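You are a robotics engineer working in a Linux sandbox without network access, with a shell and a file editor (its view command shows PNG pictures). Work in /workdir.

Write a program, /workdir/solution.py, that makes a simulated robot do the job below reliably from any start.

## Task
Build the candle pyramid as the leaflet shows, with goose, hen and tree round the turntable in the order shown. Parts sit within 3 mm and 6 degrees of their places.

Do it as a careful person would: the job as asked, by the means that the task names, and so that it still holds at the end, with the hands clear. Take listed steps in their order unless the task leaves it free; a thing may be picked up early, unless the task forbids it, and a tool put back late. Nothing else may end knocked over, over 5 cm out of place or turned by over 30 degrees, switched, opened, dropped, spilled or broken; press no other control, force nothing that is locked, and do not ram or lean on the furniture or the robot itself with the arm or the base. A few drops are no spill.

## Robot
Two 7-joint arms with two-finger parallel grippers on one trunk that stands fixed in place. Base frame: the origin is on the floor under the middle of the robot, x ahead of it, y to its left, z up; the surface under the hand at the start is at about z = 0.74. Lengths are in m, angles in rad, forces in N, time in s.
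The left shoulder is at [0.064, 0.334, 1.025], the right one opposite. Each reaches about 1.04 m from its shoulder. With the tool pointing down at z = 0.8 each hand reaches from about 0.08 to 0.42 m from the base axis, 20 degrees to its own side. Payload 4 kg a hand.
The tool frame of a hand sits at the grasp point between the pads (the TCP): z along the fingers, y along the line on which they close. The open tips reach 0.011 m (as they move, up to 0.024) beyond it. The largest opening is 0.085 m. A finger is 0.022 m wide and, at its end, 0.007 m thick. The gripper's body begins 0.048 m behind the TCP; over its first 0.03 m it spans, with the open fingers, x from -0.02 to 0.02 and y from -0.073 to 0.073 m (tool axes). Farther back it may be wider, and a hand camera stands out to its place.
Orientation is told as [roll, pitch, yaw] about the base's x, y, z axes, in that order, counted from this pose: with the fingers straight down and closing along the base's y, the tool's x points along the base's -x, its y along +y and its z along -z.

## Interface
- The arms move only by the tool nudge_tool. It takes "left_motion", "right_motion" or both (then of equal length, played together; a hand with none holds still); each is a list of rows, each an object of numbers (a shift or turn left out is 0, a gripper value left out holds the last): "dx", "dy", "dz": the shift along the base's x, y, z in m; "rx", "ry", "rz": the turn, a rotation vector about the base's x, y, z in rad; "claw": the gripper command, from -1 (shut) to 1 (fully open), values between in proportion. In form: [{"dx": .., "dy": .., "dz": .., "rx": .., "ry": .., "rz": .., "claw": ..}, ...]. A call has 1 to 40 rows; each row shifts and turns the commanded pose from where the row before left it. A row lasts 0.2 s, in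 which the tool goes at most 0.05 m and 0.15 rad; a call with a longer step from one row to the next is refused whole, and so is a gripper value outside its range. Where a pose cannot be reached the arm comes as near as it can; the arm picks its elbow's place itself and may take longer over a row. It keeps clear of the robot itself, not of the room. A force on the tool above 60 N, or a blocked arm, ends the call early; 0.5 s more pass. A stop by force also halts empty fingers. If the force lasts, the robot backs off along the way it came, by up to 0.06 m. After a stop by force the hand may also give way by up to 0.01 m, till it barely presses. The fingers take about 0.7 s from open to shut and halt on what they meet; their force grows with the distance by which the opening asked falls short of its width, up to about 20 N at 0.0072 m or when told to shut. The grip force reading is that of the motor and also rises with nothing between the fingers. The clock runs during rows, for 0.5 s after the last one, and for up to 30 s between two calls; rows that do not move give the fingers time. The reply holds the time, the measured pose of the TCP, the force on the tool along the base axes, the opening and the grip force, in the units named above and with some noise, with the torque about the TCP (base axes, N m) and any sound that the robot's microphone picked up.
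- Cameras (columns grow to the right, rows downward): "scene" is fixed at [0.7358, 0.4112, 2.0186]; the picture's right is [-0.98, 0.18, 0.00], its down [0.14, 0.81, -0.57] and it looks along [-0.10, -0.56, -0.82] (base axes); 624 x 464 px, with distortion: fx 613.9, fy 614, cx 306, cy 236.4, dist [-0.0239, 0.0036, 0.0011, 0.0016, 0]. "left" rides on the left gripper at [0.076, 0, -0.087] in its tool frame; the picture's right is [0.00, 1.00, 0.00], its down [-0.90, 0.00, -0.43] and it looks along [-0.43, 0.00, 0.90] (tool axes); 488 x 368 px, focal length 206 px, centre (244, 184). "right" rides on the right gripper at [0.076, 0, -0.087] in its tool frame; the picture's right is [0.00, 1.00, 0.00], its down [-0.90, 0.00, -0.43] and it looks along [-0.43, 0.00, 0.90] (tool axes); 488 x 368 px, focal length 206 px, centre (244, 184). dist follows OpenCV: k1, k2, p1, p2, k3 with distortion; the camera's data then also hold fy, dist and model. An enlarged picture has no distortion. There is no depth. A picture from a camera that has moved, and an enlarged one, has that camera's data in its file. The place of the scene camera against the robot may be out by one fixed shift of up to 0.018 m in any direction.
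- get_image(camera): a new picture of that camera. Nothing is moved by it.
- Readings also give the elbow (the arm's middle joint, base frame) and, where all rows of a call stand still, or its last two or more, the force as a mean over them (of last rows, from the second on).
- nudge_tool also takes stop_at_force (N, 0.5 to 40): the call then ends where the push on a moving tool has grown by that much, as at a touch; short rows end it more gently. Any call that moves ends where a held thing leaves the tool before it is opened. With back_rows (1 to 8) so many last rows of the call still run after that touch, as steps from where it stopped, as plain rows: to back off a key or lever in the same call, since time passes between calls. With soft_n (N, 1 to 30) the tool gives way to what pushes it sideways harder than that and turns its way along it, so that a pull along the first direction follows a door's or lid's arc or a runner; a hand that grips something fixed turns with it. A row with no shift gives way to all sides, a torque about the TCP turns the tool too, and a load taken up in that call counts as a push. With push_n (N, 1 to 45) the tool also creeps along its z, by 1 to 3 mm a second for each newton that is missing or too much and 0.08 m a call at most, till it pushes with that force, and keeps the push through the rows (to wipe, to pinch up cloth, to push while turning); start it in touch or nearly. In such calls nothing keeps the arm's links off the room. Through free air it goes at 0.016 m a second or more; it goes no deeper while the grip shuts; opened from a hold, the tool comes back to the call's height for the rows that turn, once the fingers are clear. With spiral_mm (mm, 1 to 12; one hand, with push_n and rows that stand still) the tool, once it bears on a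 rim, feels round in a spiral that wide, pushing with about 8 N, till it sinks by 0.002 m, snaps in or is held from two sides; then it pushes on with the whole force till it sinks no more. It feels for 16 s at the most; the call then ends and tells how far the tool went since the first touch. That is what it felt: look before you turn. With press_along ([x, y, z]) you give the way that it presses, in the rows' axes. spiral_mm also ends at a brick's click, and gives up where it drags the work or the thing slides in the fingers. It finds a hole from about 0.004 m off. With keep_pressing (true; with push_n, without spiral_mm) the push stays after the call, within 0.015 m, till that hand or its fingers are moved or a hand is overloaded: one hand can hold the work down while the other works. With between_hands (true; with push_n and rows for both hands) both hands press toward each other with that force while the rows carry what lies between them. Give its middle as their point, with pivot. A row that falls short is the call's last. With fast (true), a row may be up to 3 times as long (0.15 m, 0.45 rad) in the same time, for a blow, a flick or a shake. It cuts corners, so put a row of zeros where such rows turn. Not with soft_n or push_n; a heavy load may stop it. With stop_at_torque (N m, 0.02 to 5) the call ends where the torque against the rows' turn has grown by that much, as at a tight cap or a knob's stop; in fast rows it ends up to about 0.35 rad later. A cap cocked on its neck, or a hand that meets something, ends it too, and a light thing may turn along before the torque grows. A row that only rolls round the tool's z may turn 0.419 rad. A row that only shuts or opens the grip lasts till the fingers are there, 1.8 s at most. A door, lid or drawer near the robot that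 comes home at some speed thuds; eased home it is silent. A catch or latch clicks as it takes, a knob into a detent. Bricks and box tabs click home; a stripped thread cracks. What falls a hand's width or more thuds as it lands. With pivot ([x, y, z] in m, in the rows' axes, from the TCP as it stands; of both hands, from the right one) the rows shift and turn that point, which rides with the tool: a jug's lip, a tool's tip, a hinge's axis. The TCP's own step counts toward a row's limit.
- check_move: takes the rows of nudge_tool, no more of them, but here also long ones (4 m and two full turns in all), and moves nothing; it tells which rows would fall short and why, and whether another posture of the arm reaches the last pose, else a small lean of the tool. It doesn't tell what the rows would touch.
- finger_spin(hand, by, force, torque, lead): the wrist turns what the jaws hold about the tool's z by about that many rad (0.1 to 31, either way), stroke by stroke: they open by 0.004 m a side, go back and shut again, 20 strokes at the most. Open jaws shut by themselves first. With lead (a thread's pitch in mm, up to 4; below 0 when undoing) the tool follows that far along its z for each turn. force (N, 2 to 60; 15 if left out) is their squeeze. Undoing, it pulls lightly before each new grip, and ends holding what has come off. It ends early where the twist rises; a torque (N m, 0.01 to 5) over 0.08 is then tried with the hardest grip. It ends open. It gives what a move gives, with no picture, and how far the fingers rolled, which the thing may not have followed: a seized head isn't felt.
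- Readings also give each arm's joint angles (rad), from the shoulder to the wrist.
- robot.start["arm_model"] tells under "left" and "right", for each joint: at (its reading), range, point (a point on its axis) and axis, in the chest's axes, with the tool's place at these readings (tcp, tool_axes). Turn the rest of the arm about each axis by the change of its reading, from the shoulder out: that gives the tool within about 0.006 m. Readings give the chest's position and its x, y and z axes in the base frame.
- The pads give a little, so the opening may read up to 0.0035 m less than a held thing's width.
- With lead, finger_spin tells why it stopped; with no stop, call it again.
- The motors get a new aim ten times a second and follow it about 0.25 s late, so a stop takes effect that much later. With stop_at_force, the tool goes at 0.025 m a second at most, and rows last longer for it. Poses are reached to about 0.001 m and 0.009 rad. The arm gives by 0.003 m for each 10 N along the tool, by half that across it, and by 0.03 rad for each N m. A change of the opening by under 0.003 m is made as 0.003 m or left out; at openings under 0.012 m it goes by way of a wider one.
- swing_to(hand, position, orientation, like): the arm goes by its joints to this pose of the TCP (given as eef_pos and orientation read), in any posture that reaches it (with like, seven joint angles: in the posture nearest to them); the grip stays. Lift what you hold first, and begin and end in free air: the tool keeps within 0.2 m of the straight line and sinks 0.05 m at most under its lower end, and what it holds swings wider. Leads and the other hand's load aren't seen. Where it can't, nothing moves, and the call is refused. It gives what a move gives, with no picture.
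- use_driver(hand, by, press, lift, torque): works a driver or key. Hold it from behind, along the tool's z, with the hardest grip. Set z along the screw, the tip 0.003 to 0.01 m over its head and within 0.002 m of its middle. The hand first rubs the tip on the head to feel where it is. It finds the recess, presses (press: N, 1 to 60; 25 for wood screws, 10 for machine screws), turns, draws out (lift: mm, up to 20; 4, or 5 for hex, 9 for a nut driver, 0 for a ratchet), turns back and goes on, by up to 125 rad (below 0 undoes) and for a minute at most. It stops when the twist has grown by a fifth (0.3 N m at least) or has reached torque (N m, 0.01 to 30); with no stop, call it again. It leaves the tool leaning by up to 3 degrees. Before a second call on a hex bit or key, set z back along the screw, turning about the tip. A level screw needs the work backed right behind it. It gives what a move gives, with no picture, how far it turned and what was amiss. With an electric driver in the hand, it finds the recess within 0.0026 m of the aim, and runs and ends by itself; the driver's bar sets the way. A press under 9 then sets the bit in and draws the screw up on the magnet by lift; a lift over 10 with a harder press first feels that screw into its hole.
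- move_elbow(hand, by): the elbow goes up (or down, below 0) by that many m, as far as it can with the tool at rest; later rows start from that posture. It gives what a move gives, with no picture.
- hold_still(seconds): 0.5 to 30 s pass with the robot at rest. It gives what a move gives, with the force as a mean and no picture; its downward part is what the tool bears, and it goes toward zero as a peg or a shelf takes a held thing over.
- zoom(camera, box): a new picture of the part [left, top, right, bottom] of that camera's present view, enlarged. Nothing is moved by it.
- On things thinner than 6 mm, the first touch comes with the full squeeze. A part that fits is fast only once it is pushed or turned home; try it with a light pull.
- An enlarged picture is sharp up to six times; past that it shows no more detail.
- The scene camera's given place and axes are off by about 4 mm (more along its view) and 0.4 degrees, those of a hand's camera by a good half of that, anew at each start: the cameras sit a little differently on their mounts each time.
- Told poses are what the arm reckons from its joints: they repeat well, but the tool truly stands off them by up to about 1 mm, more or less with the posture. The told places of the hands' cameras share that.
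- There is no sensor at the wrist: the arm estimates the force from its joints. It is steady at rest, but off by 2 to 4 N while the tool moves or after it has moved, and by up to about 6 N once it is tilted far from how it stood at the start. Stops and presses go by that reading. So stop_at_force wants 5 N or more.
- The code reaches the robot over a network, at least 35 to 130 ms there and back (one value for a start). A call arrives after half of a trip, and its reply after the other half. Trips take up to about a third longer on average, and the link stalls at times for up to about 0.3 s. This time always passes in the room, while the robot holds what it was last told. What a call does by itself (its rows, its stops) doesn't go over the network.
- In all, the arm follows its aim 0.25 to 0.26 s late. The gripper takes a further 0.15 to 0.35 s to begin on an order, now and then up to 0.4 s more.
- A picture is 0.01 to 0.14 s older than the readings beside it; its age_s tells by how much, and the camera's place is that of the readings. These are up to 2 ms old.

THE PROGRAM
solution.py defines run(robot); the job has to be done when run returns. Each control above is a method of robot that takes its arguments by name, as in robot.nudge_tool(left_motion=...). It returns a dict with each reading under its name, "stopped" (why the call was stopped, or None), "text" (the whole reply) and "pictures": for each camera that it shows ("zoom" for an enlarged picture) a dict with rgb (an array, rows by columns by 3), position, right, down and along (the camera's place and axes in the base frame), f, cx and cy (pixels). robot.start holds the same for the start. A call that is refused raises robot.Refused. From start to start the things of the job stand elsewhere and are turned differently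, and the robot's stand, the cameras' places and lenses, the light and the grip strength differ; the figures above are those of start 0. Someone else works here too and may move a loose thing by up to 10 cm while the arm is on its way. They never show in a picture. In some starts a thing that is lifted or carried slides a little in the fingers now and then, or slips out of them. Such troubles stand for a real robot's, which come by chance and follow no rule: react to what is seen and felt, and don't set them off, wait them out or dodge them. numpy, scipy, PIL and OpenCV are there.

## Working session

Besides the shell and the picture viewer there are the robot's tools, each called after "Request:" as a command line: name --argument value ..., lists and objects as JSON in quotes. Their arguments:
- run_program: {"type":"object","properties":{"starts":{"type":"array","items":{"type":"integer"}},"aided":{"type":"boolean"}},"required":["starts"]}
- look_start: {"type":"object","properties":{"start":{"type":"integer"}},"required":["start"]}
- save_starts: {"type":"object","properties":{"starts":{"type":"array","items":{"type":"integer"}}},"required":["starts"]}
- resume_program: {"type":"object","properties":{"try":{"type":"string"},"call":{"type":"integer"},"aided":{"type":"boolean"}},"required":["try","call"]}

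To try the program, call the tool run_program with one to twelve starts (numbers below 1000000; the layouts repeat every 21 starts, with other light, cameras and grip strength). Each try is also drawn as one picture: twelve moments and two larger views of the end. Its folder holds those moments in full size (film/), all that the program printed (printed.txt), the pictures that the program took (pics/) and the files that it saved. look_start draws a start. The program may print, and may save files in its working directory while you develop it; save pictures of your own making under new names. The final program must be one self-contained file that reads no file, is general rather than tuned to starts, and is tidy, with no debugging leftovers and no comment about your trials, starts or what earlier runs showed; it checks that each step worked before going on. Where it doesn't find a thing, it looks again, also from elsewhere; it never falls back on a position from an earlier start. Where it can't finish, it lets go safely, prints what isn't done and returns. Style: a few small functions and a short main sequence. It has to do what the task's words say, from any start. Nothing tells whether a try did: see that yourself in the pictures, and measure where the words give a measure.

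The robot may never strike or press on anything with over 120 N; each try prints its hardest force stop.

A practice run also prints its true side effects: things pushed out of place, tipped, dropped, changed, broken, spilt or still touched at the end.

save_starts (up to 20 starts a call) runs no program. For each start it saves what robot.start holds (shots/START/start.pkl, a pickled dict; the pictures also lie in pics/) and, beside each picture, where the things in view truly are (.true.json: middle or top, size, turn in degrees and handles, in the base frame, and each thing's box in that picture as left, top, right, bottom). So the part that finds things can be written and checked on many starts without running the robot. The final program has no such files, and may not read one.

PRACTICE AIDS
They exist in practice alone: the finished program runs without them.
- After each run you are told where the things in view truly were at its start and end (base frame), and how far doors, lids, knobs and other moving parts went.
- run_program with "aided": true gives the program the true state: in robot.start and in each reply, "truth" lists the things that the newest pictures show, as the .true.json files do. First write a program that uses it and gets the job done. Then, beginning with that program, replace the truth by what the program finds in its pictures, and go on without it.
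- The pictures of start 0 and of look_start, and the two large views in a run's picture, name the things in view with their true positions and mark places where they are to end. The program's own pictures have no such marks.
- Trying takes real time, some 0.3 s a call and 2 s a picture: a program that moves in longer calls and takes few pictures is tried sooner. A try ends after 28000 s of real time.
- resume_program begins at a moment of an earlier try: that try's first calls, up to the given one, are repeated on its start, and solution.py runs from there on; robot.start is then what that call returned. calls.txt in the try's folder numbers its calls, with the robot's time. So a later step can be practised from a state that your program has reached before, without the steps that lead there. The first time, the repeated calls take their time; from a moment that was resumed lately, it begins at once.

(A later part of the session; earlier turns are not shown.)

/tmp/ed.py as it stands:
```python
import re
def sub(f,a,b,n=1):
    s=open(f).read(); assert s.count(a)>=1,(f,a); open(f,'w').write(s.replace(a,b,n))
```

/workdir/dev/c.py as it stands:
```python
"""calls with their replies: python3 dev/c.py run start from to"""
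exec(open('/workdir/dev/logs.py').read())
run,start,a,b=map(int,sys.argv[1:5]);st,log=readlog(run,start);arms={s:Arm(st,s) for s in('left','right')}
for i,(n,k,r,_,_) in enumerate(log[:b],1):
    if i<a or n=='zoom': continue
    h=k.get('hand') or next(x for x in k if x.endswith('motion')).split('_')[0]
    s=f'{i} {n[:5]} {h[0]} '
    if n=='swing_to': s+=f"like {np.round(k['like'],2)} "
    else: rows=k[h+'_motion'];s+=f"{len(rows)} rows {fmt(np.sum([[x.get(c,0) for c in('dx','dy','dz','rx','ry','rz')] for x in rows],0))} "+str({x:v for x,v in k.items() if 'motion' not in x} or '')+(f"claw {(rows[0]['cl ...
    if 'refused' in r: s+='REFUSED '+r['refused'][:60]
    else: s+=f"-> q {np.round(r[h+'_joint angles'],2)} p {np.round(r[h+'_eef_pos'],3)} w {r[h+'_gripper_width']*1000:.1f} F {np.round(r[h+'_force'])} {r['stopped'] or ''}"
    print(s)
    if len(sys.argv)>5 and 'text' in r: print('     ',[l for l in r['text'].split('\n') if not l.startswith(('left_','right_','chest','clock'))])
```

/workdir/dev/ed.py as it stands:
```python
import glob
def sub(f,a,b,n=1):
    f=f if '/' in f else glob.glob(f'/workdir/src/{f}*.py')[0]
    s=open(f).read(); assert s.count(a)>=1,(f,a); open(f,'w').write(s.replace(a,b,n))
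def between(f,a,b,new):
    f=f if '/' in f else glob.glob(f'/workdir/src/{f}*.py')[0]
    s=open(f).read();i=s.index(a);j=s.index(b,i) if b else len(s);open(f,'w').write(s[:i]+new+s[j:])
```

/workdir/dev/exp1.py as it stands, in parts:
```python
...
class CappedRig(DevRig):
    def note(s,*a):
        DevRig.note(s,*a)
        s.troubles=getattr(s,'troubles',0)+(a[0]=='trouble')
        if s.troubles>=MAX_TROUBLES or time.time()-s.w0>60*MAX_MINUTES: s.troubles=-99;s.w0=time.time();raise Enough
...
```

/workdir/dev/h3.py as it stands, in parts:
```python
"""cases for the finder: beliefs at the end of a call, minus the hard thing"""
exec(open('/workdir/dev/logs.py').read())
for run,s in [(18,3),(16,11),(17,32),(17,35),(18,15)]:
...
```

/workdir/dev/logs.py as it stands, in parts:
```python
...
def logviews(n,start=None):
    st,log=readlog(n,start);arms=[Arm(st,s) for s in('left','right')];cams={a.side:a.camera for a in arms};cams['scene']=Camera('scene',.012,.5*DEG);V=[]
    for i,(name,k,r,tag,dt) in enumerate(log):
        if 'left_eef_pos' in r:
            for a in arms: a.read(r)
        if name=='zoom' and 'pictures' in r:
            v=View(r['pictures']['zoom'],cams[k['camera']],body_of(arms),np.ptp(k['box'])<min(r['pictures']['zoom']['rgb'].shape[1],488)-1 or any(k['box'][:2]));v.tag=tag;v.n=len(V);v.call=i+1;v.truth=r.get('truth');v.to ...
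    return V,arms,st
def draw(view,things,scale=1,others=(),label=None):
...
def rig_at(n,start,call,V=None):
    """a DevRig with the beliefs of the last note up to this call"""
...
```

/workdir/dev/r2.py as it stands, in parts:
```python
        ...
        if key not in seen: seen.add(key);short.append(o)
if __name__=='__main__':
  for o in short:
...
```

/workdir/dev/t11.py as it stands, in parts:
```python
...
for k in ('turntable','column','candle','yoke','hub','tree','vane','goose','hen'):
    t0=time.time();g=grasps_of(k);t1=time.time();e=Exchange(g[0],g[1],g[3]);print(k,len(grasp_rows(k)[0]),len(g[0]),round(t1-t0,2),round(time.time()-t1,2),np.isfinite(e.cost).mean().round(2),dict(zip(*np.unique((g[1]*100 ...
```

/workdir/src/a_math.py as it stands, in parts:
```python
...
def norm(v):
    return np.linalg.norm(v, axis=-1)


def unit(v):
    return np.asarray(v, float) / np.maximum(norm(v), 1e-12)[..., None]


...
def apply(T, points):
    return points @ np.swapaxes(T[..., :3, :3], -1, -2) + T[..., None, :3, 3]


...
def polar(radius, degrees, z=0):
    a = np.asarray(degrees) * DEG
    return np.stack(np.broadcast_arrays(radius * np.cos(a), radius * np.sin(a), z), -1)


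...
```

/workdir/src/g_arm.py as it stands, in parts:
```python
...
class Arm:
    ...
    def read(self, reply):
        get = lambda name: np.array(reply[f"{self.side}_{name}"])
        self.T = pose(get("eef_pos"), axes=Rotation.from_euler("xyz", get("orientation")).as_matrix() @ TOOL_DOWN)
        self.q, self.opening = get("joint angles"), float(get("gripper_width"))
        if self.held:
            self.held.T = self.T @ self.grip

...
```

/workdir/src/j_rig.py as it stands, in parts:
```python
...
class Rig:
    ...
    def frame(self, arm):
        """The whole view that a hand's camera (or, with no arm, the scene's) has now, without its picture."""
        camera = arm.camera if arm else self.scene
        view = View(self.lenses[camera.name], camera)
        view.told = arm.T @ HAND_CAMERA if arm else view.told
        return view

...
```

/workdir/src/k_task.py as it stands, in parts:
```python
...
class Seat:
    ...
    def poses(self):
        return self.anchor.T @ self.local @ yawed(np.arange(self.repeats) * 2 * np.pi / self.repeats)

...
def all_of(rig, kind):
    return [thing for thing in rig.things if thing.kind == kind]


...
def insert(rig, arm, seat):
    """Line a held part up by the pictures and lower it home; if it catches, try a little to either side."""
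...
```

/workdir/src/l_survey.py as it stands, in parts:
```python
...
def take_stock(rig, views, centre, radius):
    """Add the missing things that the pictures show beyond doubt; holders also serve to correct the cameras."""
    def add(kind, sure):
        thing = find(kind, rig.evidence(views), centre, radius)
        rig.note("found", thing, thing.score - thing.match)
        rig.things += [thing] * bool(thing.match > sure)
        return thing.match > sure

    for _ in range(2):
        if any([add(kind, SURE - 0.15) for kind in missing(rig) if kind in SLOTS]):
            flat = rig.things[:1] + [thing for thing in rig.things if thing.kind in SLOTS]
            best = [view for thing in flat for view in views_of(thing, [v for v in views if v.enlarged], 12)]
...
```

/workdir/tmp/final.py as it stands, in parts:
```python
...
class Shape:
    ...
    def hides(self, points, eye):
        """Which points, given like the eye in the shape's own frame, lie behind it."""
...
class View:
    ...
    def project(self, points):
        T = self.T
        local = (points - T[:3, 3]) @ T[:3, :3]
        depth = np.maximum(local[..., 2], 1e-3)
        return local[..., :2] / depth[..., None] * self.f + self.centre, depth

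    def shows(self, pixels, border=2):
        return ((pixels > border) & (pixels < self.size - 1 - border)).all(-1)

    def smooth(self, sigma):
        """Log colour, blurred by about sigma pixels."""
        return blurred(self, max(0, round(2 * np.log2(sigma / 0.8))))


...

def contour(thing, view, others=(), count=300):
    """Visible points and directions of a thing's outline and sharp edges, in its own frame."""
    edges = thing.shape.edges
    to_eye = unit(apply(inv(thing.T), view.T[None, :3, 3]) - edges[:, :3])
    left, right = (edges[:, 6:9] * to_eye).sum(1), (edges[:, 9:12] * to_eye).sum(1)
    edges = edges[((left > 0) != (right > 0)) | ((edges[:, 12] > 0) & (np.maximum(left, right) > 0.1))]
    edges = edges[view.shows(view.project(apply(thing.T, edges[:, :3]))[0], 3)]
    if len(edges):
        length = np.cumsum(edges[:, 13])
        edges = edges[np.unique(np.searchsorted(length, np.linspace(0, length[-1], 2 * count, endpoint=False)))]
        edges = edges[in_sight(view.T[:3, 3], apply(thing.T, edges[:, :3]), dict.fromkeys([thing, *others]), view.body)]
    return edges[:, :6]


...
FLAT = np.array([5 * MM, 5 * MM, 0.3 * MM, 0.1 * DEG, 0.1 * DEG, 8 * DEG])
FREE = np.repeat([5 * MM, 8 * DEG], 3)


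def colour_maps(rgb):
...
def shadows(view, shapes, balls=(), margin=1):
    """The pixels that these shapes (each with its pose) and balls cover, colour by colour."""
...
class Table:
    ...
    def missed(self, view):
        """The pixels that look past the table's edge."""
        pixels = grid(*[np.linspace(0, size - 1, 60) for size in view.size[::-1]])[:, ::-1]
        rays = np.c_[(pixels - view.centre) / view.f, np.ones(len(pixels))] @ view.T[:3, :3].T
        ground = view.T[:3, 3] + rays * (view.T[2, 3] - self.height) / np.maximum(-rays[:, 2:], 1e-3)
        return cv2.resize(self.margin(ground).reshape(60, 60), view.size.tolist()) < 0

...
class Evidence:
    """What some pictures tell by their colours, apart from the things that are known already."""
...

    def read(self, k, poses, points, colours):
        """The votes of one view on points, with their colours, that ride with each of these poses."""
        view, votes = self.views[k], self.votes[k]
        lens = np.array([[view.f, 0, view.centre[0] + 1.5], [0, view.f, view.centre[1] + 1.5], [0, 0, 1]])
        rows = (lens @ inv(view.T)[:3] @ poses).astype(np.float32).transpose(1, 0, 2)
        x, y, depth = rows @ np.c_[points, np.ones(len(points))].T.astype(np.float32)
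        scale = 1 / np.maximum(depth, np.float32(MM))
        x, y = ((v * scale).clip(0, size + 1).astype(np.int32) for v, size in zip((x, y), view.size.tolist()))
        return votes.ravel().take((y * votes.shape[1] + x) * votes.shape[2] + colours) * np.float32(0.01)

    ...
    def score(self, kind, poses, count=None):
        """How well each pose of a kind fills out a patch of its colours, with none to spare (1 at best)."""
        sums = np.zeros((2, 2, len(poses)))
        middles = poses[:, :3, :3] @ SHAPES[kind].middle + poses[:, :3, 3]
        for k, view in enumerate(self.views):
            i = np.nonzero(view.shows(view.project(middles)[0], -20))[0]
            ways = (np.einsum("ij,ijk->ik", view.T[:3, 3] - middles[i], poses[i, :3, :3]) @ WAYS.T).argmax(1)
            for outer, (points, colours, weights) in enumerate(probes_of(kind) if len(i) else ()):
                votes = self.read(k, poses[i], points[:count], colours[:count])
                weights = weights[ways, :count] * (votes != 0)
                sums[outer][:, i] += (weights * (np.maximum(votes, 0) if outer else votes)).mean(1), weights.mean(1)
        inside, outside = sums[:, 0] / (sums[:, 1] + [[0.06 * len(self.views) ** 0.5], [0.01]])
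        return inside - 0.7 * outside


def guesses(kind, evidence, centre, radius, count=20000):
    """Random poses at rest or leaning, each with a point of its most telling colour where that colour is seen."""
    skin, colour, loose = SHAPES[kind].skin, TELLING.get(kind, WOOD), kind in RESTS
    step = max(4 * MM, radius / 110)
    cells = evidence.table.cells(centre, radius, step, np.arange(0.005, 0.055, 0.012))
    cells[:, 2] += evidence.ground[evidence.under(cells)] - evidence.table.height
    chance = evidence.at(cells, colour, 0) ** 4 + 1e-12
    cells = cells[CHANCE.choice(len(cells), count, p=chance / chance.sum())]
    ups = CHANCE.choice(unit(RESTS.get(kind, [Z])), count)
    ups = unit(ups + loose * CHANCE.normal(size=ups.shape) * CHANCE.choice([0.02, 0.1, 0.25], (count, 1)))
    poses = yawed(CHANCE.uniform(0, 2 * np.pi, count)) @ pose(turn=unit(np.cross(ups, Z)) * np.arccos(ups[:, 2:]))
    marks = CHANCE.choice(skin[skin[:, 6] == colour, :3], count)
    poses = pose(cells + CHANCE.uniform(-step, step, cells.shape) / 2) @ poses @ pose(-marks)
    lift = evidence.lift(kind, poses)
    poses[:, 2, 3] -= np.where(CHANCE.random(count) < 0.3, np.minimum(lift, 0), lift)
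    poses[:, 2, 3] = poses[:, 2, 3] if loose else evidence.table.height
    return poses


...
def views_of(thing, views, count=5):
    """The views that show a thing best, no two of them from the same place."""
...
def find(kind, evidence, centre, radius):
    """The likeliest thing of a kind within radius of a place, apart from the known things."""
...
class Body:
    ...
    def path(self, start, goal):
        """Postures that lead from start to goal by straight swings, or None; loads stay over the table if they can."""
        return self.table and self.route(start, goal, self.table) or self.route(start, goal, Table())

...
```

View /workdir/tmp/v.png

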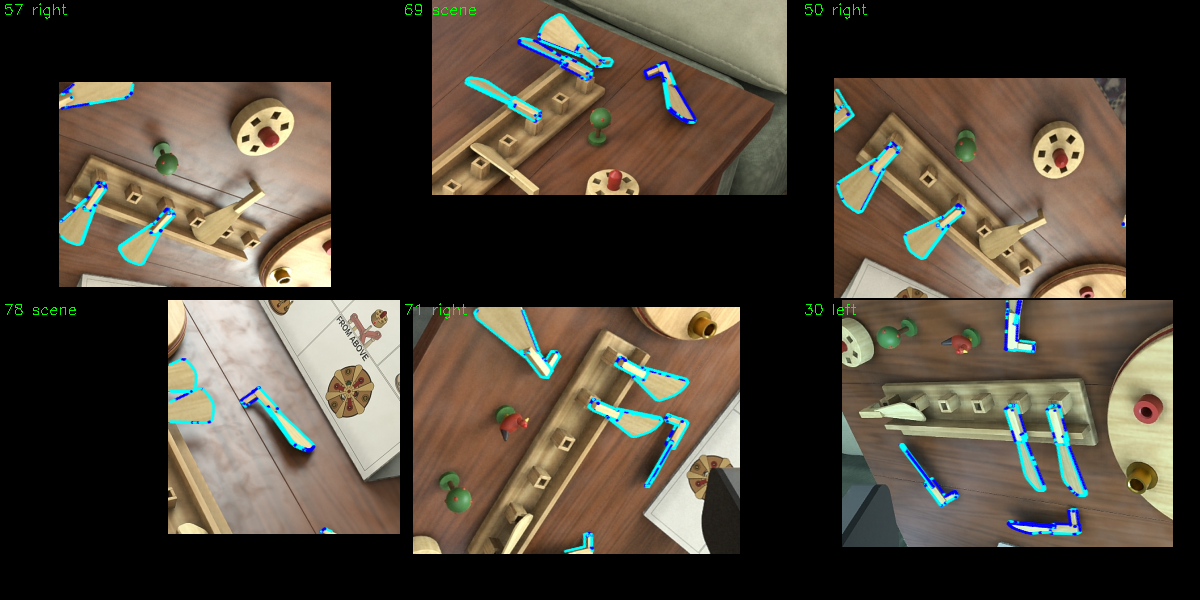

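```bash
cd /workdir && export OPENBLAS_NUM_THREADS=1 && cp -r src tmp/src_before_ridges && python3 - <<'EOF'
import sys;sys.path.insert(0,'dev')
from ed import *
sub('d_view','''def contour(thing, view, others=(), count=300):
    """Visible points and directions of a thing's outline and sharp edges, in its own frame."""
    edges = thing.shape.edges
    to_eye = unit(apply(inv(thing.T), view.T[None, :3, 3]) - edges[:, :3])
    left, right = (edges[:, 6:9] * to_eye).sum(1), (edges[:, 9:12] * to_eye).sum(1)
    edges = edges[((left > 0) != (right > 0)) | ((edges[:, 12] > 0) & (np.maximum(left, right) > 0.1))]
''','''def facing(edges, eye):
    """Those of a shape's edges that make its outline as seen from the eye, and the sharp ones that are turned to it."""
    to_eye = unit(eye - edges[:, :3])
    left, right = (edges[:, 6:9] * to_eye).sum(1), (edges[:, 9:12] * to_eye).sum(1)
    return edges[((left > 0) != (right > 0)) | ((edges[:, 12] > 0) & (np.maximum(left, right) > 0.1))]


def contour(thing, view, others=(), count=300):
    """Visible points and directions of a thing's outline and sharp edges, in its own frame."""
    edges = facing(thing.shape.edges, apply(inv(thing.T), view.T[None, :3, 3]))
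''')
EOF
cat > dev/h4.py <<'EOF'
exec(open('/workdir/dev/logs.py').read())
BINS=np.arange(8)*np.pi/8
def ridges_of(view, things, table):
    """For each of eight directions, how far each pixel lies on an edge that no known thing explains (0 to 100)."""
    image=view.smooth(1.1);dx,dy=(cv2.Sobel(image,cv2.CV_32F,*order)/8 for order in((1,0),(0,1)))
    xx,xy,yy=((a*b).sum(-1) for a,b in((dx,dx),(dx,dy),(dy,dy)))
    change=np.sqrt(np.maximum(np.stack([xx*np.float32(np.sin(a)**2)-xy*np.float32(np.sin(2*a))+yy*np.float32(np.cos(a)**2) for a in BINS],-1),0))
    ridge=np.maximum(change-np.roll(change,4,-1),0);ridge=ridge**2/(ridge**2+FLOOR**2)
    known=np.zeros((8,)+image.shape[:2],np.uint8)
    for t in things:
        if len(edges:=contour(t,view,things,600)):
            P=apply(t.T,edges[:,:3]);ends=[view.project(P+k*MM*edges[:,3:]@t.T[:3,:3].T)[0] for k in(-2,2)]
            bins=np.round(np.arctan2(*(ends[1]-ends[0]).T[::-1])/BINS[1]).astype(int)%8
            lines=np.round(np.stack(ends,1)).astype(np.int32)
            for k in range(8): cv2.polylines(known[k],lines[(bins-k+1)%8<3],False,1,5)
    ridge*=np.moveaxis(known,0,-1)==0
    ridge[(view.votes[...,0]==0)|table.missed(view)|shadows(view,[(t.shape,t.T) for t in things if t.kind=='leaflet']).any(-1)]=0
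    return np.pad(np.int8(100*cv2.GaussianBlur(ridge,(0,0),BLUR)),((1,1),(1,1),(0,0)))
FLOOR,BLUR=.012,1.2
@functools.cache
def outlines_of(kind,count=40):
    shape=SHAPES[kind];rows=[]
    for way in WAYS:
        e=facing(shape.edges,way);e=e[~shape.hides(e[:,:3],way)]
        rows.append(e[np.searchsorted(np.cumsum(e[:,13]),(np.arange(count)+.5)/count*e[:,13].sum()),:6])
    return np.float32(rows)
class Keen(Evidence):
    def __init__(s,views,things,table):
        Evidence.__init__(s,views,things,table)
        s.ridges={k:ridges_of(v,things,table) for k,v in enumerate(views) if v.enlarged}
    def edges(s,kind,poses):
        sums=np.zeros((2,len(poses)));middles=poses[:,:3,:3]@SHAPES[kind].middle+poses[:,:3,3]
        for k,ridges in s.ridges.items():
            view=s.views[k];i=np.nonzero(view.shows(view.project(middles)[0],10))[0]
            ways=(np.einsum("ij,ijk->ik",view.T[:3,3]-middles[i],poses[i,:3,:3])@WAYS.T).argmax(1)
            lens=np.array([[view.f,0,view.centre[0]+1.5],[0,view.f,view.centre[1]+1.5],[0,0,1]]);M=np.float32(lens@inv(view.T)[:3]@poses[i])
            rows=outlines_of(kind)[ways];R=M[:,:,:3].transpose(0,2,1)
            p,d=rows[...,:3]@R+M[:,None,:,3],rows[...,3:]@R
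            px=p[...,:2]/np.maximum(p[...,2:],np.float32(MM));run=d[...,:2]-px*d[...,2:]
            b=np.round(np.arctan2(run[...,1],run[...,0])/BINS[1]).astype(int)%8
            x,y=(px[...,j].clip(0,view.size[j]+1).astype(np.int32) for j in(0,1))
            sums[:,i]+=ridges[y,x,b].mean(1)*.01,(s.votes[k][y,x,0]!=0).mean(1)
        return sums[0]/(sums[1]+1)
    def score(s,kind,poses,count=None): return Evidence.score(s,kind,poses,count)+LAM*s.edges(kind,poses)
LAM=2
CASES=[(18,3,80),(17,32,73),(16,11,78),(17,35,81),(18,15,74)]
def case(run,s,c):
    V,arms,st=logviews(run,s);rig=rig_at(run,s,c,V);V=[v for v in V if v.call<=c];L=all_of(rig,'leaflet')[0]
    rig.things=[t for t in rig.things if not(t.kind=='vane' and (inv(L.T)@t.T)[0,3]>0 and abs((inv(L.T)@t.T)[1,3])<.22)]
    return rig,V
if __name__=='__main__':
  ims=[]
  for run,s,c in CASES:
    rig,V=case(run,s,c);B=rig.things[0].T[:3,3]
    for E_ in (Evidence,Keen):
        t0=time.time();ev=E_(V,rig.things,rig.table);t1=time.time();F=[find('vane',ev,B,.75) for _ in range(4)]
        print(run,s,E_.__name__,f'{t1-t0:.0f}s {(time.time()-t1)/4:.0f}s',' '.join(f'{t.match:.2f}/{t.score-t.match:.2f}@{t.T[0,3]:.2f},{t.T[1,3]:.2f}' for t in F),flush=True)
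    t=max(F,key=lambda t:t.match);v=views_of(t,[v for v in V if v.enlarged])[0];k=V.index(v)
    ims+=[cv2.resize(draw(v,[t],1,rig.things),(400,300)),cv2.resize(np.repeat(np.uint8(ev.ridges[k].max(-1)*2.5)[...,None],3,-1),(400,300))]
  ims+=[ims[0]*0]*2
  cv2.imwrite('/workdir/tmp/v.png',np.vstack([np.hstack(ims[i:i+4]) for i in range(0,len(ims),4)])[...,::-1])
EOF
timeout 570 python3 dev/h4.py
```

```text
18 3 Evidence 3s 3s 0.87/0.20@0.63,-0.24 0.87/0.20@0.63,-0.24 0.87/0.20@0.63,-0.24 0.87/0.20@0.63,-0.24
18 3 Keen 4s 5s 0.87/0.85@0.63,-0.24 0.87/0.85@0.63,-0.24 0.87/0.85@0.63,-0.24 0.87/0.85@0.63,-0.24
17 32 Evidence 3s 3s 0.49/0.07@0.12,-0.59 0.92/0.17@0.43,-0.56 0.92/0.17@0.43,-0.56 0.92/0.17@0.43,-0.56
17 32 Keen 5s 5s 0.91/0.77@0.43,-0.56 0.91/0.77@0.43,-0.56 0.92/0.77@0.43,-0.56 0.92/0.77@0.43,-0.56
16 11 Evidence 3s 4s 0.38/0.08@0.44,-0.56 0.40/0.08@0.43,-0.56 0.53/0.03@0.45,-0.60 0.89/0.16@0.43,-0.56
16 11 Keen 6s 5s 0.89/0.80@0.43,-0.56 0.89/0.80@0.43,-0.56 0.89/0.80@0.43,-0.56 0.89/0.80@0.43,-0.56
17 35 Evidence 3s 4s 0.46/-0.00@0.06,0.95 0.46/-0.02@0.06,0.95 0.35/0.09@0.05,0.96 0.46/-0.03@0.05,0.93
17 35 Keen 5s 5s 0.85/0.55@0.73,0.26 0.85/0.55@0.73,0.26 0.85/0.55@0.73,0.26 0.85/0.55@0.73,0.26
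18 15 Evidence 3s 2s 0.86/0.29@0.83,-0.42 0.86/0.29@0.83,-0.42 0.86/0.29@0.83,-0.42 0.86/0.29@0.83,-0.42
18 15 Keen 5s 3s 0.85/0.93@0.83,-0.42 0.86/0.93@0.83,-0.42 0.75/0.94@0.83,-0.42 0.74/0.93@0.83,-0.42
```

View /workdir/tmp/v.png

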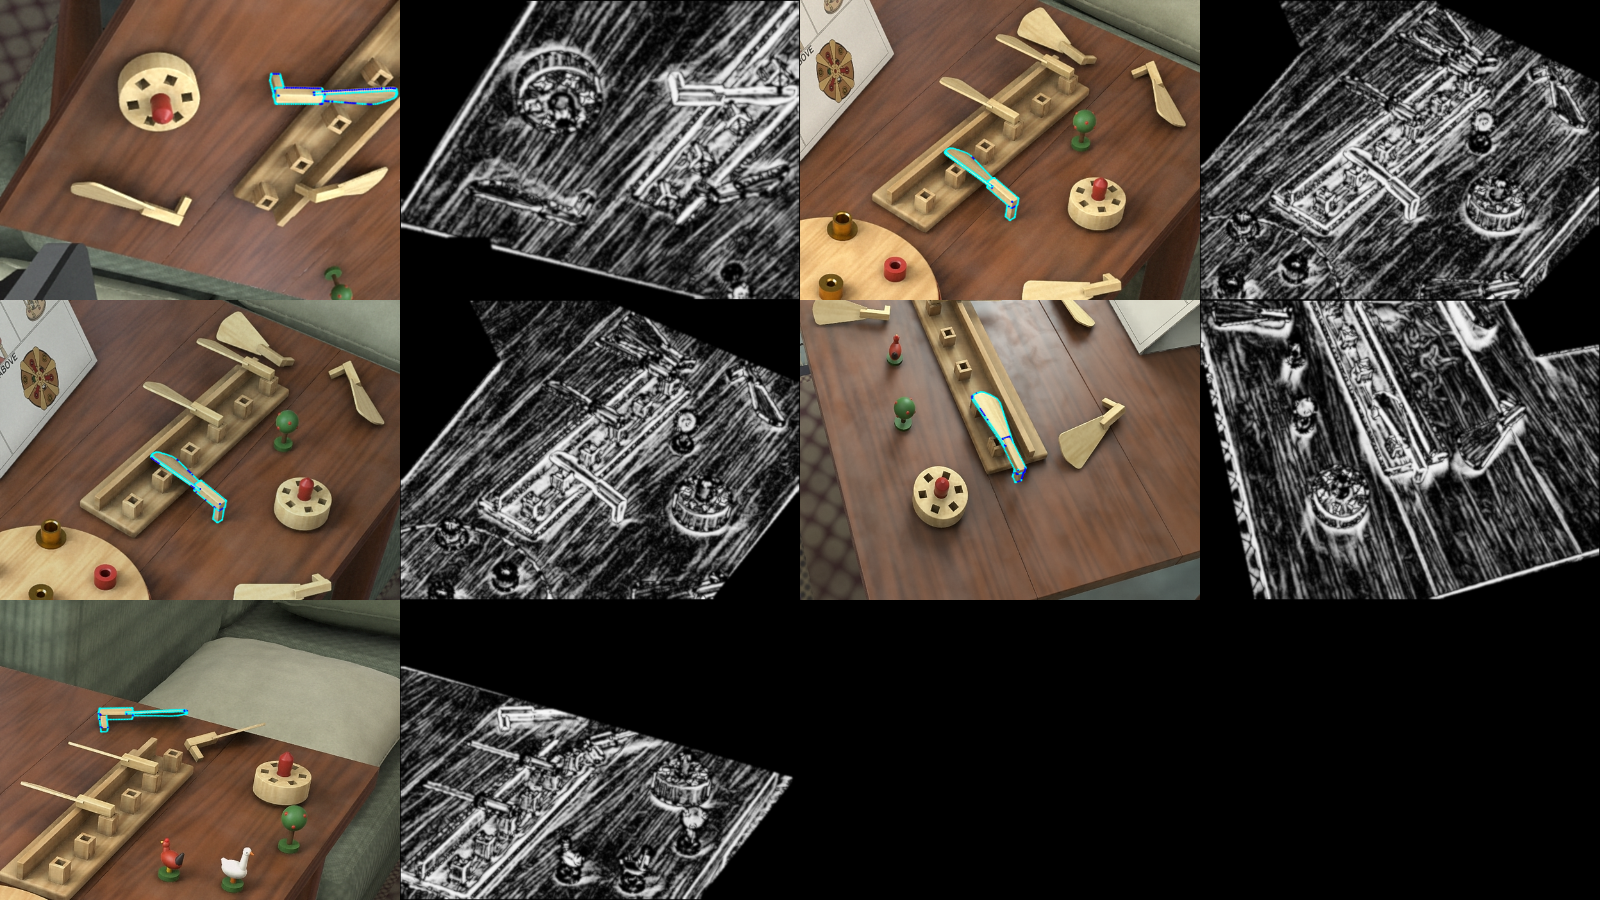

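```bash
cd /workdir && export OPENBLAS_NUM_THREADS=1 && python3 - <<'EOF'
import sys;sys.path.insert(0,'dev')
from ed import *
sub('f_find','''@functools.cache
def probes_of(''','''def slant_of(runs):
    """Which of eight slants directions in a picture have."""
    return np.round(np.arctan2(runs[..., 1], runs[..., 0]) * 8 / np.pi).astype(int) % 8


def ridges_of(view, things, table):
    """For each of eight slants, how clearly each pixel lies on an edge that no known thing explains (0 to 100)."""
    dx, dy = (cv2.Sobel(view.smooth(1.1), cv2.CV_32F, *order) for order in ((1, 0), (0, 1)))
    change = np.stack([norm(cos * dy - sin * dx) for cos, sin, _ in np.float32(polar(1, np.arange(8) * 22.5))])
    ridges = np.maximum(change - np.roll(change, 4, 0), 0) ** 2
    ridges /= ridges + RIDGE_FLOOR ** 2
    for thing in things:
        if len(edges := contour(thing, view, things, 600)):
            ends = [view.project(apply(thing.T, edges[:, :3] + along * edges[:, 3:]))[0] for along in (-4 * MM, 4 * MM)]
            lines, slants = np.round(np.stack(ends, 1)).astype(np.int32), slant_of(ends[1] - ends[0])
            for slant, layer in enumerate(ridges):
                cv2.polylines(layer, lines[(slants - slant + 1) % 8 < 3], False, 0, 5)
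    printed = shadows(view, [(t.shape, t.T) for t in things if t.kind == "leaflet"]).any(-1)
    ridges[:, (view.votes[..., 0] == 0) | table.missed(view) | printed] = 0
    return np.pad(np.int8(100 * cv2.GaussianBlur(np.dstack(ridges), (0, 0), 1.2)), ((1, 1), (1, 1), (0, 0)))


@functools.cache
def outlines_of(kind):
    """Forty points, each with its direction, on the edges that a kind shows from each of WAYS."""
    shape, rows = SHAPES[kind], []
    for way in WAYS:
        edges = facing(shape.edges, way)
        edges = edges[~shape.hides(edges[:, :3], way)]
        rows.append(edges[np.searchsorted(np.cumsum(edges[:, 13]), np.linspace(0.01, 0.99, 40) * edges[:, 13].sum()), :6])
    return np.float32(rows)


@functools.cache
def probes_of(''')
sub('f_find','''FREE = np.repeat([5 * MM, 8 * DEG], 3)
''','''FREE = np.repeat([5 * MM, 8 * DEG], 3)
RIDGE_FLOOR = 0.2                       # edges much fainter than this are taken for the wood's grain
''')
between('f_find','    def read(self, k, poses','def guesses(','''    def lenses(self, k, poses):
        """For each pose, the matrix that takes points riding with it to one view's padded pixels times their depth."""
        view = self.views[k]
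        lens = np.array([[view.f, 0, view.centre[0] + 1.5], [0, view.f, view.centre[1] + 1.5], [0, 0, 1]])
        return np.float32(lens @ inv(view.T)[:3] @ poses)

    def look_up(self, k, maps, x, y, depth, layers):
        scale = 1 / np.maximum(depth, np.float32(MM))
        x, y = ((v * scale).clip(0, size + 1).astype(np.int32) for v, size in zip((x, y), self.views[k].size.tolist()))
        return maps.ravel().take((y * maps.shape[1] + x) * maps.shape[2] + layers) * np.float32(0.01)

    def read(self, k, poses, points, colours):
        """The votes of one view on points, with their colours, that ride with each of these poses."""
        points = np.c_[points, np.ones(len(points))].T.astype(np.float32)
        return self.look_up(k, self.votes[k], *self.lenses(k, poses).transpose(1, 0, 2) @ points, colours)

    def in_view(self, k, kind, poses):
        """Which of these poses of a kind one view shows, and from which of WAYS."""
        view, middles = self.views[k], poses[:, :3, :3] @ SHAPES[kind].middle + poses[:, :3, 3]
        i = np.nonzero(view.shows(view.project(middles)[0], -20))[0]
        return i, (np.einsum("ij,ijk->ik", view.T[:3, 3] - middles[i], poses[i, :3, :3]) @ WAYS.T).argmax(1)

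    def at(self, points, colour, least=-1):
        """The pictures' mean vote on a colour at these points; weak where few of them can tell."""
        votes = np.vstack([self.read(k, np.eye(4)[None], points, colour) for k in range(len(self.views))])
        return np.maximum(votes, least).sum(0) / ((votes != 0).sum(0) + 0.3 * len(self.views) ** 0.5)

    def score(self, kind, poses, count=None):
        """How well each pose of a kind fills out a patch of its colours, with none to spare (1 at best)."""
        sums = np.zeros((2, 2, len(poses)))
        for k in range(len(self.views)):
            i, ways = self.in_view(k, kind, poses)
            for outer, (points, colours, weights) in enumerate(probes_of(kind) if len(i) else ()):
                votes = self.read(k, poses[i], points[:count], colours[:count])
                weights = weights[ways, :count] * (votes != 0)
                sums[outer][:, i] += (weights * (np.maximum(votes, 0) if outer else votes)).mean(1), weights.mean(1)
        inside, outside = sums[:, 0] / (sums[:, 1] + [[0.06 * len(self.views) ** 0.5], [0.01]])
        return inside - 0.7 * outside


class KeenEvidence(Evidence):
    """Evidence that also heeds unexplained edges, and so tells wood that lies on wood."""

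    def __init__(self, views, things, table):
        super().__init__(views, things, table)
        self.ridges = {k: ridges_of(view, things, table) for k, view in enumerate(views) if view.enlarged}

    def at(self, points, colour, least=-1):
        total, count = 0, 1
        for k, ridges in self.ridges.items():
            near = cv2.dilate(np.uint8(ridges.max(-1)), np.ones((7, 7), np.uint8))[..., None]
            votes = self.read(k, np.eye(4)[None], points, colour)[0]
            pixels = self.lenses(k, np.eye(4)) @ np.c_[points, np.ones(len(points))].T
            total, count = total + self.look_up(k, near, *pixels, 0) * (votes > -0.1) * (votes != 0), count + (votes != 0)
        return np.maximum(super().at(points, colour, least), total / count)

    def score(self, kind, poses, count=None):
        sums = np.zeros((2, len(poses)))
        for k, ridges in self.ridges.items():
            i, ways = self.in_view(k, kind, poses)
            lenses, rows = self.lenses(k, poses[i]), outlines_of(kind)[ways].transpose(0, 2, 1)
            points, runs = lenses[..., :3] @ rows[:, :3] + lenses[..., 3:], lenses[..., :3] @ rows[:, 3:]
            slants = slant_of((runs[:, :2] * points[:, 2:] - points[:, :2] * runs[:, 2:]).transpose(0, 2, 1))
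            on, told = (self.look_up(k, maps, *points.transpose(1, 0, 2), layer)
                        for maps, layer in ((ridges, slants), (self.votes[k], 0)))
            sums[:, i] += on.mean(1), (told != 0).mean(1)
        return super().score(kind, poses, count) + 2 * sums[0] / (sums[1] + 1)


''')
EOF
cat > dev/h5.py <<'EOF'
exec(open('/workdir/dev/logs.py').read())
CASES=[(18,3,0,80,'vane'),(17,32,0,73,'vane'),(16,11,0,78,'vane'),(17,35,0,81,'vane'),(18,15,0,74,'vane'),(18,16,312,340,'goose'),(18,16,353,381,'goose'),(18,3,468,498,'hen'),(17,35,0,81,'turntable')]
def case(run,s,a,c,kind):
    V,arms,st=logviews(run,s);rig=rig_at(run,s,c,V);V=[v for v in V if a<=v.call<=c];L=all_of(rig,'leaflet')[0]
    rig.things=[t for t in rig.things if not(t.kind=='vane' and (inv(L.T)@t.T)[0,3]>0 and abs((inv(L.T)@t.T)[1,3])<.22) and not(t.kind==kind!='vane')]
    return rig,V
if __name__=='__main__':
  for run,s,a,c,kind in CASES[slice(*eval(sys.argv[1]))]:
    rig,V=case(run,s,a,c,kind);B=rig.things[0].T[:3,3]
    for RIDGE_FLOOR in eval(sys.argv[2]):
        t0=time.time();ev=(KeenEvidence if RIDGE_FLOOR else Evidence)(V,rig.things,rig.table);t1=time.time();F=[find(kind,ev,B,.3 if a else .75) for _ in range(4)]
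        print(run,s,kind,RIDGE_FLOOR,f'{t1-t0:.0f}s {(time.time()-t1)/4:.0f}s',' '.join(f'{t.match:.2f}/{t.score-t.match:.2f}@{t.T[0,3]:.2f},{t.T[1,3]:.2f}' for t in F),flush=True)
EOF
(timeout 560 python3 dev/h5.py 0,5 "[.12,.25]" > tmp/a.txt 2>&1 &) ; timeout 560 python3 dev/h5.py 5,9 "[0,.12,.25]"; sleep 20; cat tmp/a.txt
```

```text
18 16 goose 0 1s 3s 0.91/0.15@0.50,0.65 0.84/0.12@0.51,0.65 0.42/0.13@0.51,0.66 0.39/0.13@0.51,0.66
18 16 goose 0.12 2s 4s 0.44/0.38@0.50,0.67 0.42/0.32@0.50,0.66 0.39/0.36@0.50,0.66 0.55/0.28@0.50,0.66
18 16 goose 0.25 2s 4s 0.44/0.33@0.50,0.66 0.39/0.24@0.50,0.66 0.39/0.31@0.50,0.66 0.72/0.48@0.51,0.65
18 16 goose 0 1s 3s 0.44/0.10@0.50,0.67 0.44/0.09@0.49,0.66 0.73/-0.08@0.50,0.71 0.79/-0.03@0.50,0.71
18 16 goose 0.12 2s 5s 0.50/0.26@0.50,0.66 0.39/0.39@0.50,0.66 0.75/0.51@0.51,0.65 0.42/0.38@0.50,0.66
18 16 goose 0.25 2s 4s 0.42/0.32@0.50,0.66 0.40/0.29@0.50,0.66 0.46/0.25@0.50,0.68 0.43/0.28@0.50,0.66
18 3 hen 0 1s 2s 0.58/-0.03@0.84,0.34 0.50/-0.05@0.71,0.09 0.62/-0.03@0.86,0.35 0.42/-0.05@0.71,0.09
18 3 hen 0.12 3s 3s 0.78/0.37@0.70,0.08 0.75/0.36@0.70,0.08 0.76/0.35@0.70,0.08 0.74/0.35@0.70,0.08
18 3 hen 0.25 2s 4s 0.78/0.30@0.70,0.08 0.77/0.29@0.70,0.08 0.79/0.30@0.70,0.08 0.75/0.29@0.70,0.08
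17 35 turntable 0 3s 7s 0.82/0.12@0.10,0.96 0.82/0.12@0.10,0.96 0.82/0.12@0.10,0.96 0.82/0.12@0.10,0.96
17 35 turntable 0.12 7s 6s 0.83/0.68@0.10,0.96 0.82/0.68@0.10,0.96 0.83/0.68@0.10,0.96 0.82/0.68@0.10,0.96
17 35 turntable 0.25 7s 6s 0.83/0.61@0.10,0.96 0.83/0.61@0.10,0.96 0.83/0.61@0.10,0.96 0.83/0.61@0.10,0.96
18 3 vane 0.12 8s 7s 0.87/0.82@0.63,-0.24 0.58/0.62@0.64,-0.24 0.44/0.38@0.72,-0.18 0.87/0.82@0.63,-0.24
18 3 vane 0.25 7s 6s 0.58/0.55@0.64,-0.24 0.87/0.75@0.63,-0.24 0.75/0.63@0.63,-0.24 0.87/0.75@0.63,-0.24
17 32 vane 0.12 7s 5s 0.92/0.75@0.43,-0.56 0.92/0.75@0.43,-0.56 0.43/0.37@0.45,-0.59 0.92/0.75@0.43,-0.56
17 32 vane 0.25 5s 6s 0.92/0.67@0.43,-0.56 0.91/0.67@0.43,-0.56 0.92/0.67@0.43,-0.56 0.92/0.67@0.43,-0.56
16 11 vane 0.12 8s 6s 0.89/0.78@0.43,-0.56 0.89/0.78@0.43,-0.56 0.89/0.77@0.43,-0.56 0.55/0.45@0.54,-0.59
16 11 vane 0.25 7s 6s 0.89/0.69@0.43,-0.56 0.89/0.69@0.43,-0.56 0.89/0.69@0.43,-0.56 0.89/0.69@0.43,-0.56
17 35 vane 0.12 8s 8s 0.76/0.46@0.73,0.26 0.85/0.53@0.73,0.26 0.85/0.53@0.73,0.26 0.85/0.53@0.73,0.26
17 35 vane 0.25 6s 5s 0.52/0.26@0.62,0.40 0.85/0.49@0.73,0.26 0.85/0.49@0.73,0.26 0.85/0.49@0.73,0.26
```

```bash
cd /workdir && export OPENBLAS_NUM_THREADS=1 && python3 - <<'EOF'
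import sys;sys.path.insert(0,'dev')
from ed import *
sub('f_find','least), total / count)','least), 0.6 * total / count)')
sub('l_survey','''    def add(kind, sure):
        thing = find(kind, rig.evidence(views), centre, radius)
        rig.note("found", thing, thing.score - thing.match)
        rig.things += [thing] * bool(thing.match > sure)
        return thing.match > sure

    for _ in range(2):
''','''    def add(kind, sure):
        thing = find(kind, evidence(views, rig.things, rig.table), centre, radius)
        rig.note("found", thing, thing.score - thing.match)
        if seen := thing.match > sure and thing.score > thing.match + 0.05:
            rig.things.append(thing)
        return seen

    for evidence in (Evidence, KeenEvidence):
''')
EOF
python3 dev/n.py 16 44 425 470 | cut -c1-170; python3 dev/c.py 16 44 428 438 | cut -c1-200; grep -h "left the tool" runs/01[4-8]*/calls.txt | head -5 | cut -c1-200; grep -hE " locate " runs/01[4-8]*/notes.txt | wc -l
```

```text
427 locate candle(0.89) v208,209,210 0 [0.2 0.6 0.3 | -0.1 0.1 -0.3]
427 measure candle(0.89) base(0.84) v208,209,210 [0.1 0.2 -0.0 | 0.0 0.0 -0.1]
427 plan hub 0.1983 right [8] [0.0158] 0
432 locate hub(0.94) v211,212 0 [-0.5 -0.4 0.2 | 0.2 0.1 -0.0]
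435 closed None 0.0156 0.0158 [ 0.8 -1.7  4.7]
437 trouble the hub slipped out of the right hand
446 review v213,214,215,216,217,218,219 [hub]
446 refused the way bends too much
451 refused the way bends too much
460 seat hub(0.25) [0] [3.2 7.8 7.9 | 50.2 -12.4 -0.0]
460 found hub(0.91) 0.3081
460 plan hub 0.2605 right [9] [0.0158] 0
463 locate hub(0.88) v225 0 [0.1 -0.2 -1.1 | 0.2 -0.0 0.1]
466 closed None 0.0156 0.0158 [-0.3  1.9 -1.9]
467 plan hub 0.1122 right [48] [0.0158] 0
428 nudge r 1 rows [0.0 0.0 0.0 | 0.0 0.0 0.0] claw 26 -> q [ 0.23  0.92 -0.05  1.35 -1.12  0.56  1.69] p [0.725 0.007 0.862] w 23.9 F [1. 0. 3.] 
429 swing r like [ 0.09  0.73 -0.05  1.35 -1.07  0.77  1.79] -> q [ 0.09  0.73 -0.06  1.35 -1.06  0.76  1.78] p [ 0.73  -0.05   0.998] w 24.4 F [0. 1. 3.] 
430 swing r like [-0.6   1.    0.02  1.26 -0.74  1.35  2.34] -> q [-0.61  0.99  0.01  1.26 -0.74  1.34  2.34] p [ 0.591 -0.459  0.835] w 24.4 F [3. 1. 4.] 
433 nudge r 2 rows [3.8 20.3 -21.4 | 0.2 0.1 -0.0] -> q [-0.57  1.02  0.03  1.3  -0.78  1.29  2.37] p [ 0.596 -0.438  0.813] w 23.9 F [ 3. -2.  5.] 
434 nudge r 5 rows [3.4 17.2 -17.5 | 0.0 0.0 0.0] {'stop_at_force': 10}-> q [-0.55  1.04  0.01  1.33 -0.79  1.24  2.38] p [ 0.6   -0.42   0.796] w 23.9 F [ 1. -2.  4.] 
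435 nudge r 1 rows [0.0 0.0 0.0 | 0.0 0.0 0.0] claw 0 -> q [-0.55  1.04  0.01  1.33 -0.79  1.24  2.38] p [ 0.6   -0.42   0.796] w 15.6 F [ 1. -2.  5.] 
436 nudge r 8 rows [-0.0 0.0 35.0 | 0.0 0.0 0.0] {'stop_at_force': 20}-> q [-0.55  0.98  0.01  1.33 -0.77  1.28  2.34] p [ 0.599 -0.421  0.83 ] w 0.0 F [2. 0. 2.] stopped in row 8 (right hand): the he
437 nudge r 1 rows [0.0 0.0 0.0 | 0.0 0.0 0.0] claw 0 -> q [-0.55  0.98  0.01  1.32 -0.77  1.28  2.34] p [ 0.599 -0.421  0.83 ] w 0.0 F [2. 0. 2.] 
438 swing l like [-1.63  0.34 -1.24  1.66  0.33  1.38  1.39] -> q [-1.62  0.32 -1.21  1.67  0.31  1.36  1.41] p [0.335 0.561 1.055] w 23.9 F [-1.  1. -1.] 
1326
```

```bash
cd /workdir && export OPENBLAS_NUM_THREADS=1 && python3 dev/c.py 18 16 133 136 1| cut -c1-420; python3 dev/c.py 18 3 156 160 1 | cut -c1-420; python3 dev/n.py 18 16 132 160 | grep -v "slot\|seat " | cut -c1-150; python3 - <<'EOF'
exec(open('/workdir/dev/logs.py').read())
for s,cs in((16,(132,158)),(3,(155,278))):
    for c in cs:
        rig=rig_at(18,s,c);print(s,c,[ (t.T[:3,3].round(3).tolist(),t.T[2,:3].round(2).tolist()) for t in all_of(rig,'vane') if t.T[2,2]<.98])
EOF
```

```text
133 nudge l 1 rows [0.0 0.0 0.0 | 0.0 0.0 0.0] claw 46 -> q [-1.82  0.2   0.08  1.79  2.55 -1.4  -1.59] p [0.122 0.685 1.055] w 46.0 F [-2.  1.  1.] 
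      ["left joints allow a turn about the tool's z of: [5.061, -1.396]"]
134 swing l like [-0.26  1.02  0.46  1.02  2.53 -0.97 -2.44] -> q [-0.24  1.03  0.52  1.02  2.48 -1.   -2.42] p [0.713 0.616 0.821] w 46.0 F [-3.  1.  1.] 
      []
135 nudge l 29 rows [-65.6 -4.7 -53.1 | -0.0 0.0 0.0] {'stop_at_force': 10}-> q [-0.26  0.97  0.46  1.35  2.39 -0.76 -2.2 ] p [0.65  0.611 0.773] w 46.4 F [2. 0. 6.] 
      ["left joints allow a turn about the tool's z of: [5.585, -1.047]"]
136 nudge l 6 rows [0.0 0.0 50.0 | 0.0 0.0 0.0] -> q [-0.25  0.9   0.49  1.33  2.46 -0.84 -2.26] p [0.647 0.612 0.818] w 46.0 F [-1.  0.  2.] 
      ["left joints allow a turn about the tool's z of: [5.585, -1.047]"]
156 nudge r 1 rows [0.0 0.0 0.0 | 0.0 0.0 0.0] claw 46 -> q [-1.01  0.31  1.13  1.81 -0.76  1.61 -0.83] p [ 0.123 -0.684  1.055] w 46.5 F [ 2.  1. -1.] 
      ["right joints allow a turn about the tool's z of: [2.443, -4.014]"]
157 swing r like [-0.42  0.69  0.57  1.42 -0.38  1.02 -0.41] -> q [-0.42  0.7   0.57  1.42 -0.39  1.02 -0.41] p [ 0.472 -0.723  0.905] w 46.5 F [-0. -0. -0.] 
      []
158 swing r like [ 0.17  1.07 -0.    1.03  0.    0.43  0.  ] -> q [ 0.17  1.08 -0.    1.03 -0.    0.43  0.01] p [ 0.866 -0.189  0.812] w 46.5 F [-1.  1.  0.] 
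      []
159 nudge r 27 rows [-47.7 -8.3 -45.1 | -0.0 0.0 0.0] {'stop_at_force': 10}-> q [0.17 1.04 0.   1.28 0.   0.2  0.  ] p [ 0.821 -0.199  0.773] w 46.5 F [4. 2. 4.] 
      ["right joints allow a turn about the tool's z of: [4.014, -4.014]"]
160 nudge r 6 rows [0.0 0.0 50.0 | 0.0 0.0 0.0] -> q [ 0.17  0.96 -0.    1.27  0.    0.3   0.  ] p [ 0.819 -0.199  0.818] w 46.0 F [ 2.  1. -1.] 
      ["right joints allow a turn about the tool's z of: [3.84, -3.84]"]
132 locate vane(0.86) v73,75,72,71 1 [-0.5 -0.1 -1.3 | -11.6 25.0 -8.0]
132 review v71,72,73,74,75 []
132 EXP rake
135 raked it fell short [-0.0798 -0.0057 -0.    ] [ 0.2582  0.0184 -0.9659]
136 EXP review
146 review v76,77,78,79,80,81,82,83 [vane]
158 found vane(0.89) 0.2838
158 EXP shifted stand(0.74) [0.05 0.05]
158 EXP fetch column
158 plan column 100.1 any None [0.0154] 0
16 132 [([0.371, 1.047, 0.757], [-0.18, -0.58, 0.79]), ([0.701, 0.663, 0.751], [-0.01, -0.9, 0.43]), ([0.665, 0.316, 0.752], [0.0, -0.9, 0.44])]
16 158 [([0.371, 1.047, 0.757], [-0.18, -0.58, 0.79]), ([0.665, 0.316, 0.752], [0.0, -0.9, 0.44]), ([0.623, 0.651, 0.758], [-0.19, -0.56, 0.8])]
3 155 [([0.642, -0.413, 0.753], [-0.0, -0.9, 0.44]), ([0.868, -0.142, 0.752], [-0.0, -0.9, 0.44]), ([0.726, -0.314, 0.781], [-0.4, -0.37, 0.84])]
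3 278 [([0.642, -0.413, 0.753], [-0.0, -0.9, 0.44]), ([0.726, -0.314, 0.781], [-0.4, -0.37, 0.84]), ([0.793, -0.162, 0.759], [-0.18, -0.59, 0.79])]
```

```bash
cd /workdir && export OPENBLAS_NUM_THREADS=1 && python3 dev/n.py 18 16 158 261 | grep -v "seat \|plan " | cut -c1-140 | sed 's/np.float64//g' | sed -E 's/([0-9]\.[0-9]{2})[0-9]+/\1/g' | head -70; python3 - <<'EOF'
exec(open('/workdir/dev/logs.py').read())
for c in (132,185,198,217,261):
    rig=rig_at(18,16,c);print(c,[ (t.kind[:3],t.T[:3,3].round(3).tolist(),t.T[2,2].round(2)) for t in rig.things if t.kind in('stand','column','candle')])
EOF
```

```text
158 slot vane(0.32) 0.23 [-33.4 32.0 29.6 | -31.2 24.6 -39.5]
158 slot vane(0.29) 0.22 [-26.8 45.9 -12.3 | 11.1 -5.1 -66.4]
158 slot vane(0.24) 0.10 [15.9 -2.4 1.5 | 5.1 40.1 1.3]
158 found vane(0.89) 0.28
158 EXP shifted stand(0.74) [0.05 0.05]
158 EXP fetch column
163 locate column(0.23) v89,90 17 [-56.5 0.2 26.2 | 4.7 51.4 -11.9]
163 trouble the column is not where it was
173 doubted stand(0.74) ((0.31), (0.65)) stand(0.22) [0.6 -0.7 -1.2 | 0.8 -0.4 0.0]
173 doubted column(0.75) ((0.22), (0.74)) column(0.15) [-0.0 -0.1 0.1 | -1.2 0.1 0.0]
173 doubted column(0.81) ((0.16), (0.79)) column(0.11) [0.6 -0.6 -1.1 | -0.2 0.0 -0.0]
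173 doubted candle(0.88) ((0.17), (0.72)) candle(0.09) [-0.2 0.3 0.5 | -1.0 -0.1 0.0]
173 refused
185 locate stand(0.77) v103,99,101,102,100 4 [-49.3 -49.7 0.2 | 0.9 -0.7 -10.0]
185 locate column(0.15) v103,99,101,102,100 17 [-0.9 0.0 -0.1 | -0.5 1.4 0.0]
185 locate column(0.32) v103,99,101,102,100 17 [-4.6 -32.3 9.6 | -26.7 15.3 -5.3]
185 locate candle(0.60) v103,99,101,102,100 10 [-11.4 -19.6 31.0 | -2.1 -0.8 -6.8]
185 review v99,100,101,102,103 [column]
198 slot column(0.81) 0.94 [-0.4 -0.5 0.6 | -0.9 0.9 8.9]
198 slot column(0.84) 0.98 [-0.4 0.1 0.9 | -0.4 1.1 -18.2]
198 slot column(0.35) 0.38 [-0.1 0.2 -26.7 | -0.1 0.7 -12.9]
198 slot column(0.36) 0.33 [5.9 -2.3 -22.8 | -2.6 -9.6 -7.0]
198 slot column(0.34) 0.35 [7.7 -5.1 -27.4 | -4.2 -7.1 -13.4]
198 found column(0.79) 0.22
198 EXP fetch column
202 locate column(0.72) v109,110 3 [-0.3 -0.0 0.8 | -0.1 -0.1 1.6]
205 closed None 0.01 0.01
208 stayed stand(0.78) stand(0.20) v111,112
211 locate column(0.75) v113,114 2 [-0.3 -0.5 -0.0 | -0.6 -0.3 -0.2]
211 EXP set_down
217 EXP review
229 doubted candle(0.85) ((0.34), (0.47)) candle(0.28) [0.0 0.0 -0.0 | 0.5 -0.2 -0.0]
237 refused
240 refused
243 locate candle(0.48) v129,125,127,128,126 15 [4.7 25.4 -10.0 | 50.1 6.1 -1.6]
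243 review v125,126,127,128,129 [candle]
250 refused
250 refused
252 refused
258 refused
261 slot candle(0.29) 0.18 [1.4 2.4 -13.6 | 18.9 21.2 -29.0]
261 slot candle(0.81) 1.03 [0.4 -0.2 -0.6 | -1.1 0.4 26.8]
132 [('sta', [0.254, 0.651, 0.739], np.float64(1.0)), ('col', [0.245, 0.713, 0.754], np.float64(1.0)), ('col', [0.278, 0.669, 0.754], np.float64(1.0)), ('col', [0.311, 0.625, 0.754], np.float64(1.0)), ('can', [0.197, 0.677, 0.753], np.float64(1.0)), ('can', [0.23, 0.633, 0.753], np.float64(1.0)), ('can', [0.262, 0.589, 0.753], np.float64(1.0))]
185 [('sta', [0.254, 0.651, 0.739], np.float64(1.0)), ('can', [0.243, 0.717, 0.753], np.float64(1.0)), ('can', [0.283, 0.679, 0.753], np.float64(1.0)), ('can', [0.312, 0.622, 0.784], np.float64(1.0))]
198 [('sta', [0.254, 0.651, 0.739], np.float64(1.0)), ('can', [0.243, 0.717, 0.753], np.float64(1.0)), ('can', [0.283, 0.679, 0.753], np.float64(1.0)), ('can', [0.312, 0.622, 0.784], np.float64(1.0)), ('col', [0.278, 0.668, 0.755], np.float64(1.0)), ('col', [0.311, 0.625, 0.755], np.float64(1.0)), ('col', [0.244, 0.713, 0.755], np.float64(1.0))]
217 [('sta', [0.254, 0.651, 0.739], np.float64(1.0)), ('can', [0.243, 0.717, 0.753], np.float64(1.0)), ('can', [0.283, 0.679, 0.753], np.float64(1.0)), ('can', [0.312, 0.622, 0.784], np.float64(1.0)), ('col', [0.278, 0.668, 0.755], np.float64(1.0)), ('col', [0.311, 0.625, 0.755], np.float64(1.0)), ('col', [0.18, 1.049, 0.74], np.float64(1.0))]
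261 [('sta', [0.254, 0.651, 0.739], np.float64(1.0)), ('can', [0.283, 0.679, 0.753], np.float64(1.0)), ('can', [0.312, 0.622, 0.784], np.float64(1.0)), ('col', [0.278, 0.668, 0.755], np.float64(1.0)), ('col', [0.311, 0.625, 0.755], np.float64(1.0)), ('col', [0.18, 1.049, 0.74], np.float64(1.0)), ('can', [0.197, 0.677, 0.752], np.float64(1.0))]
```

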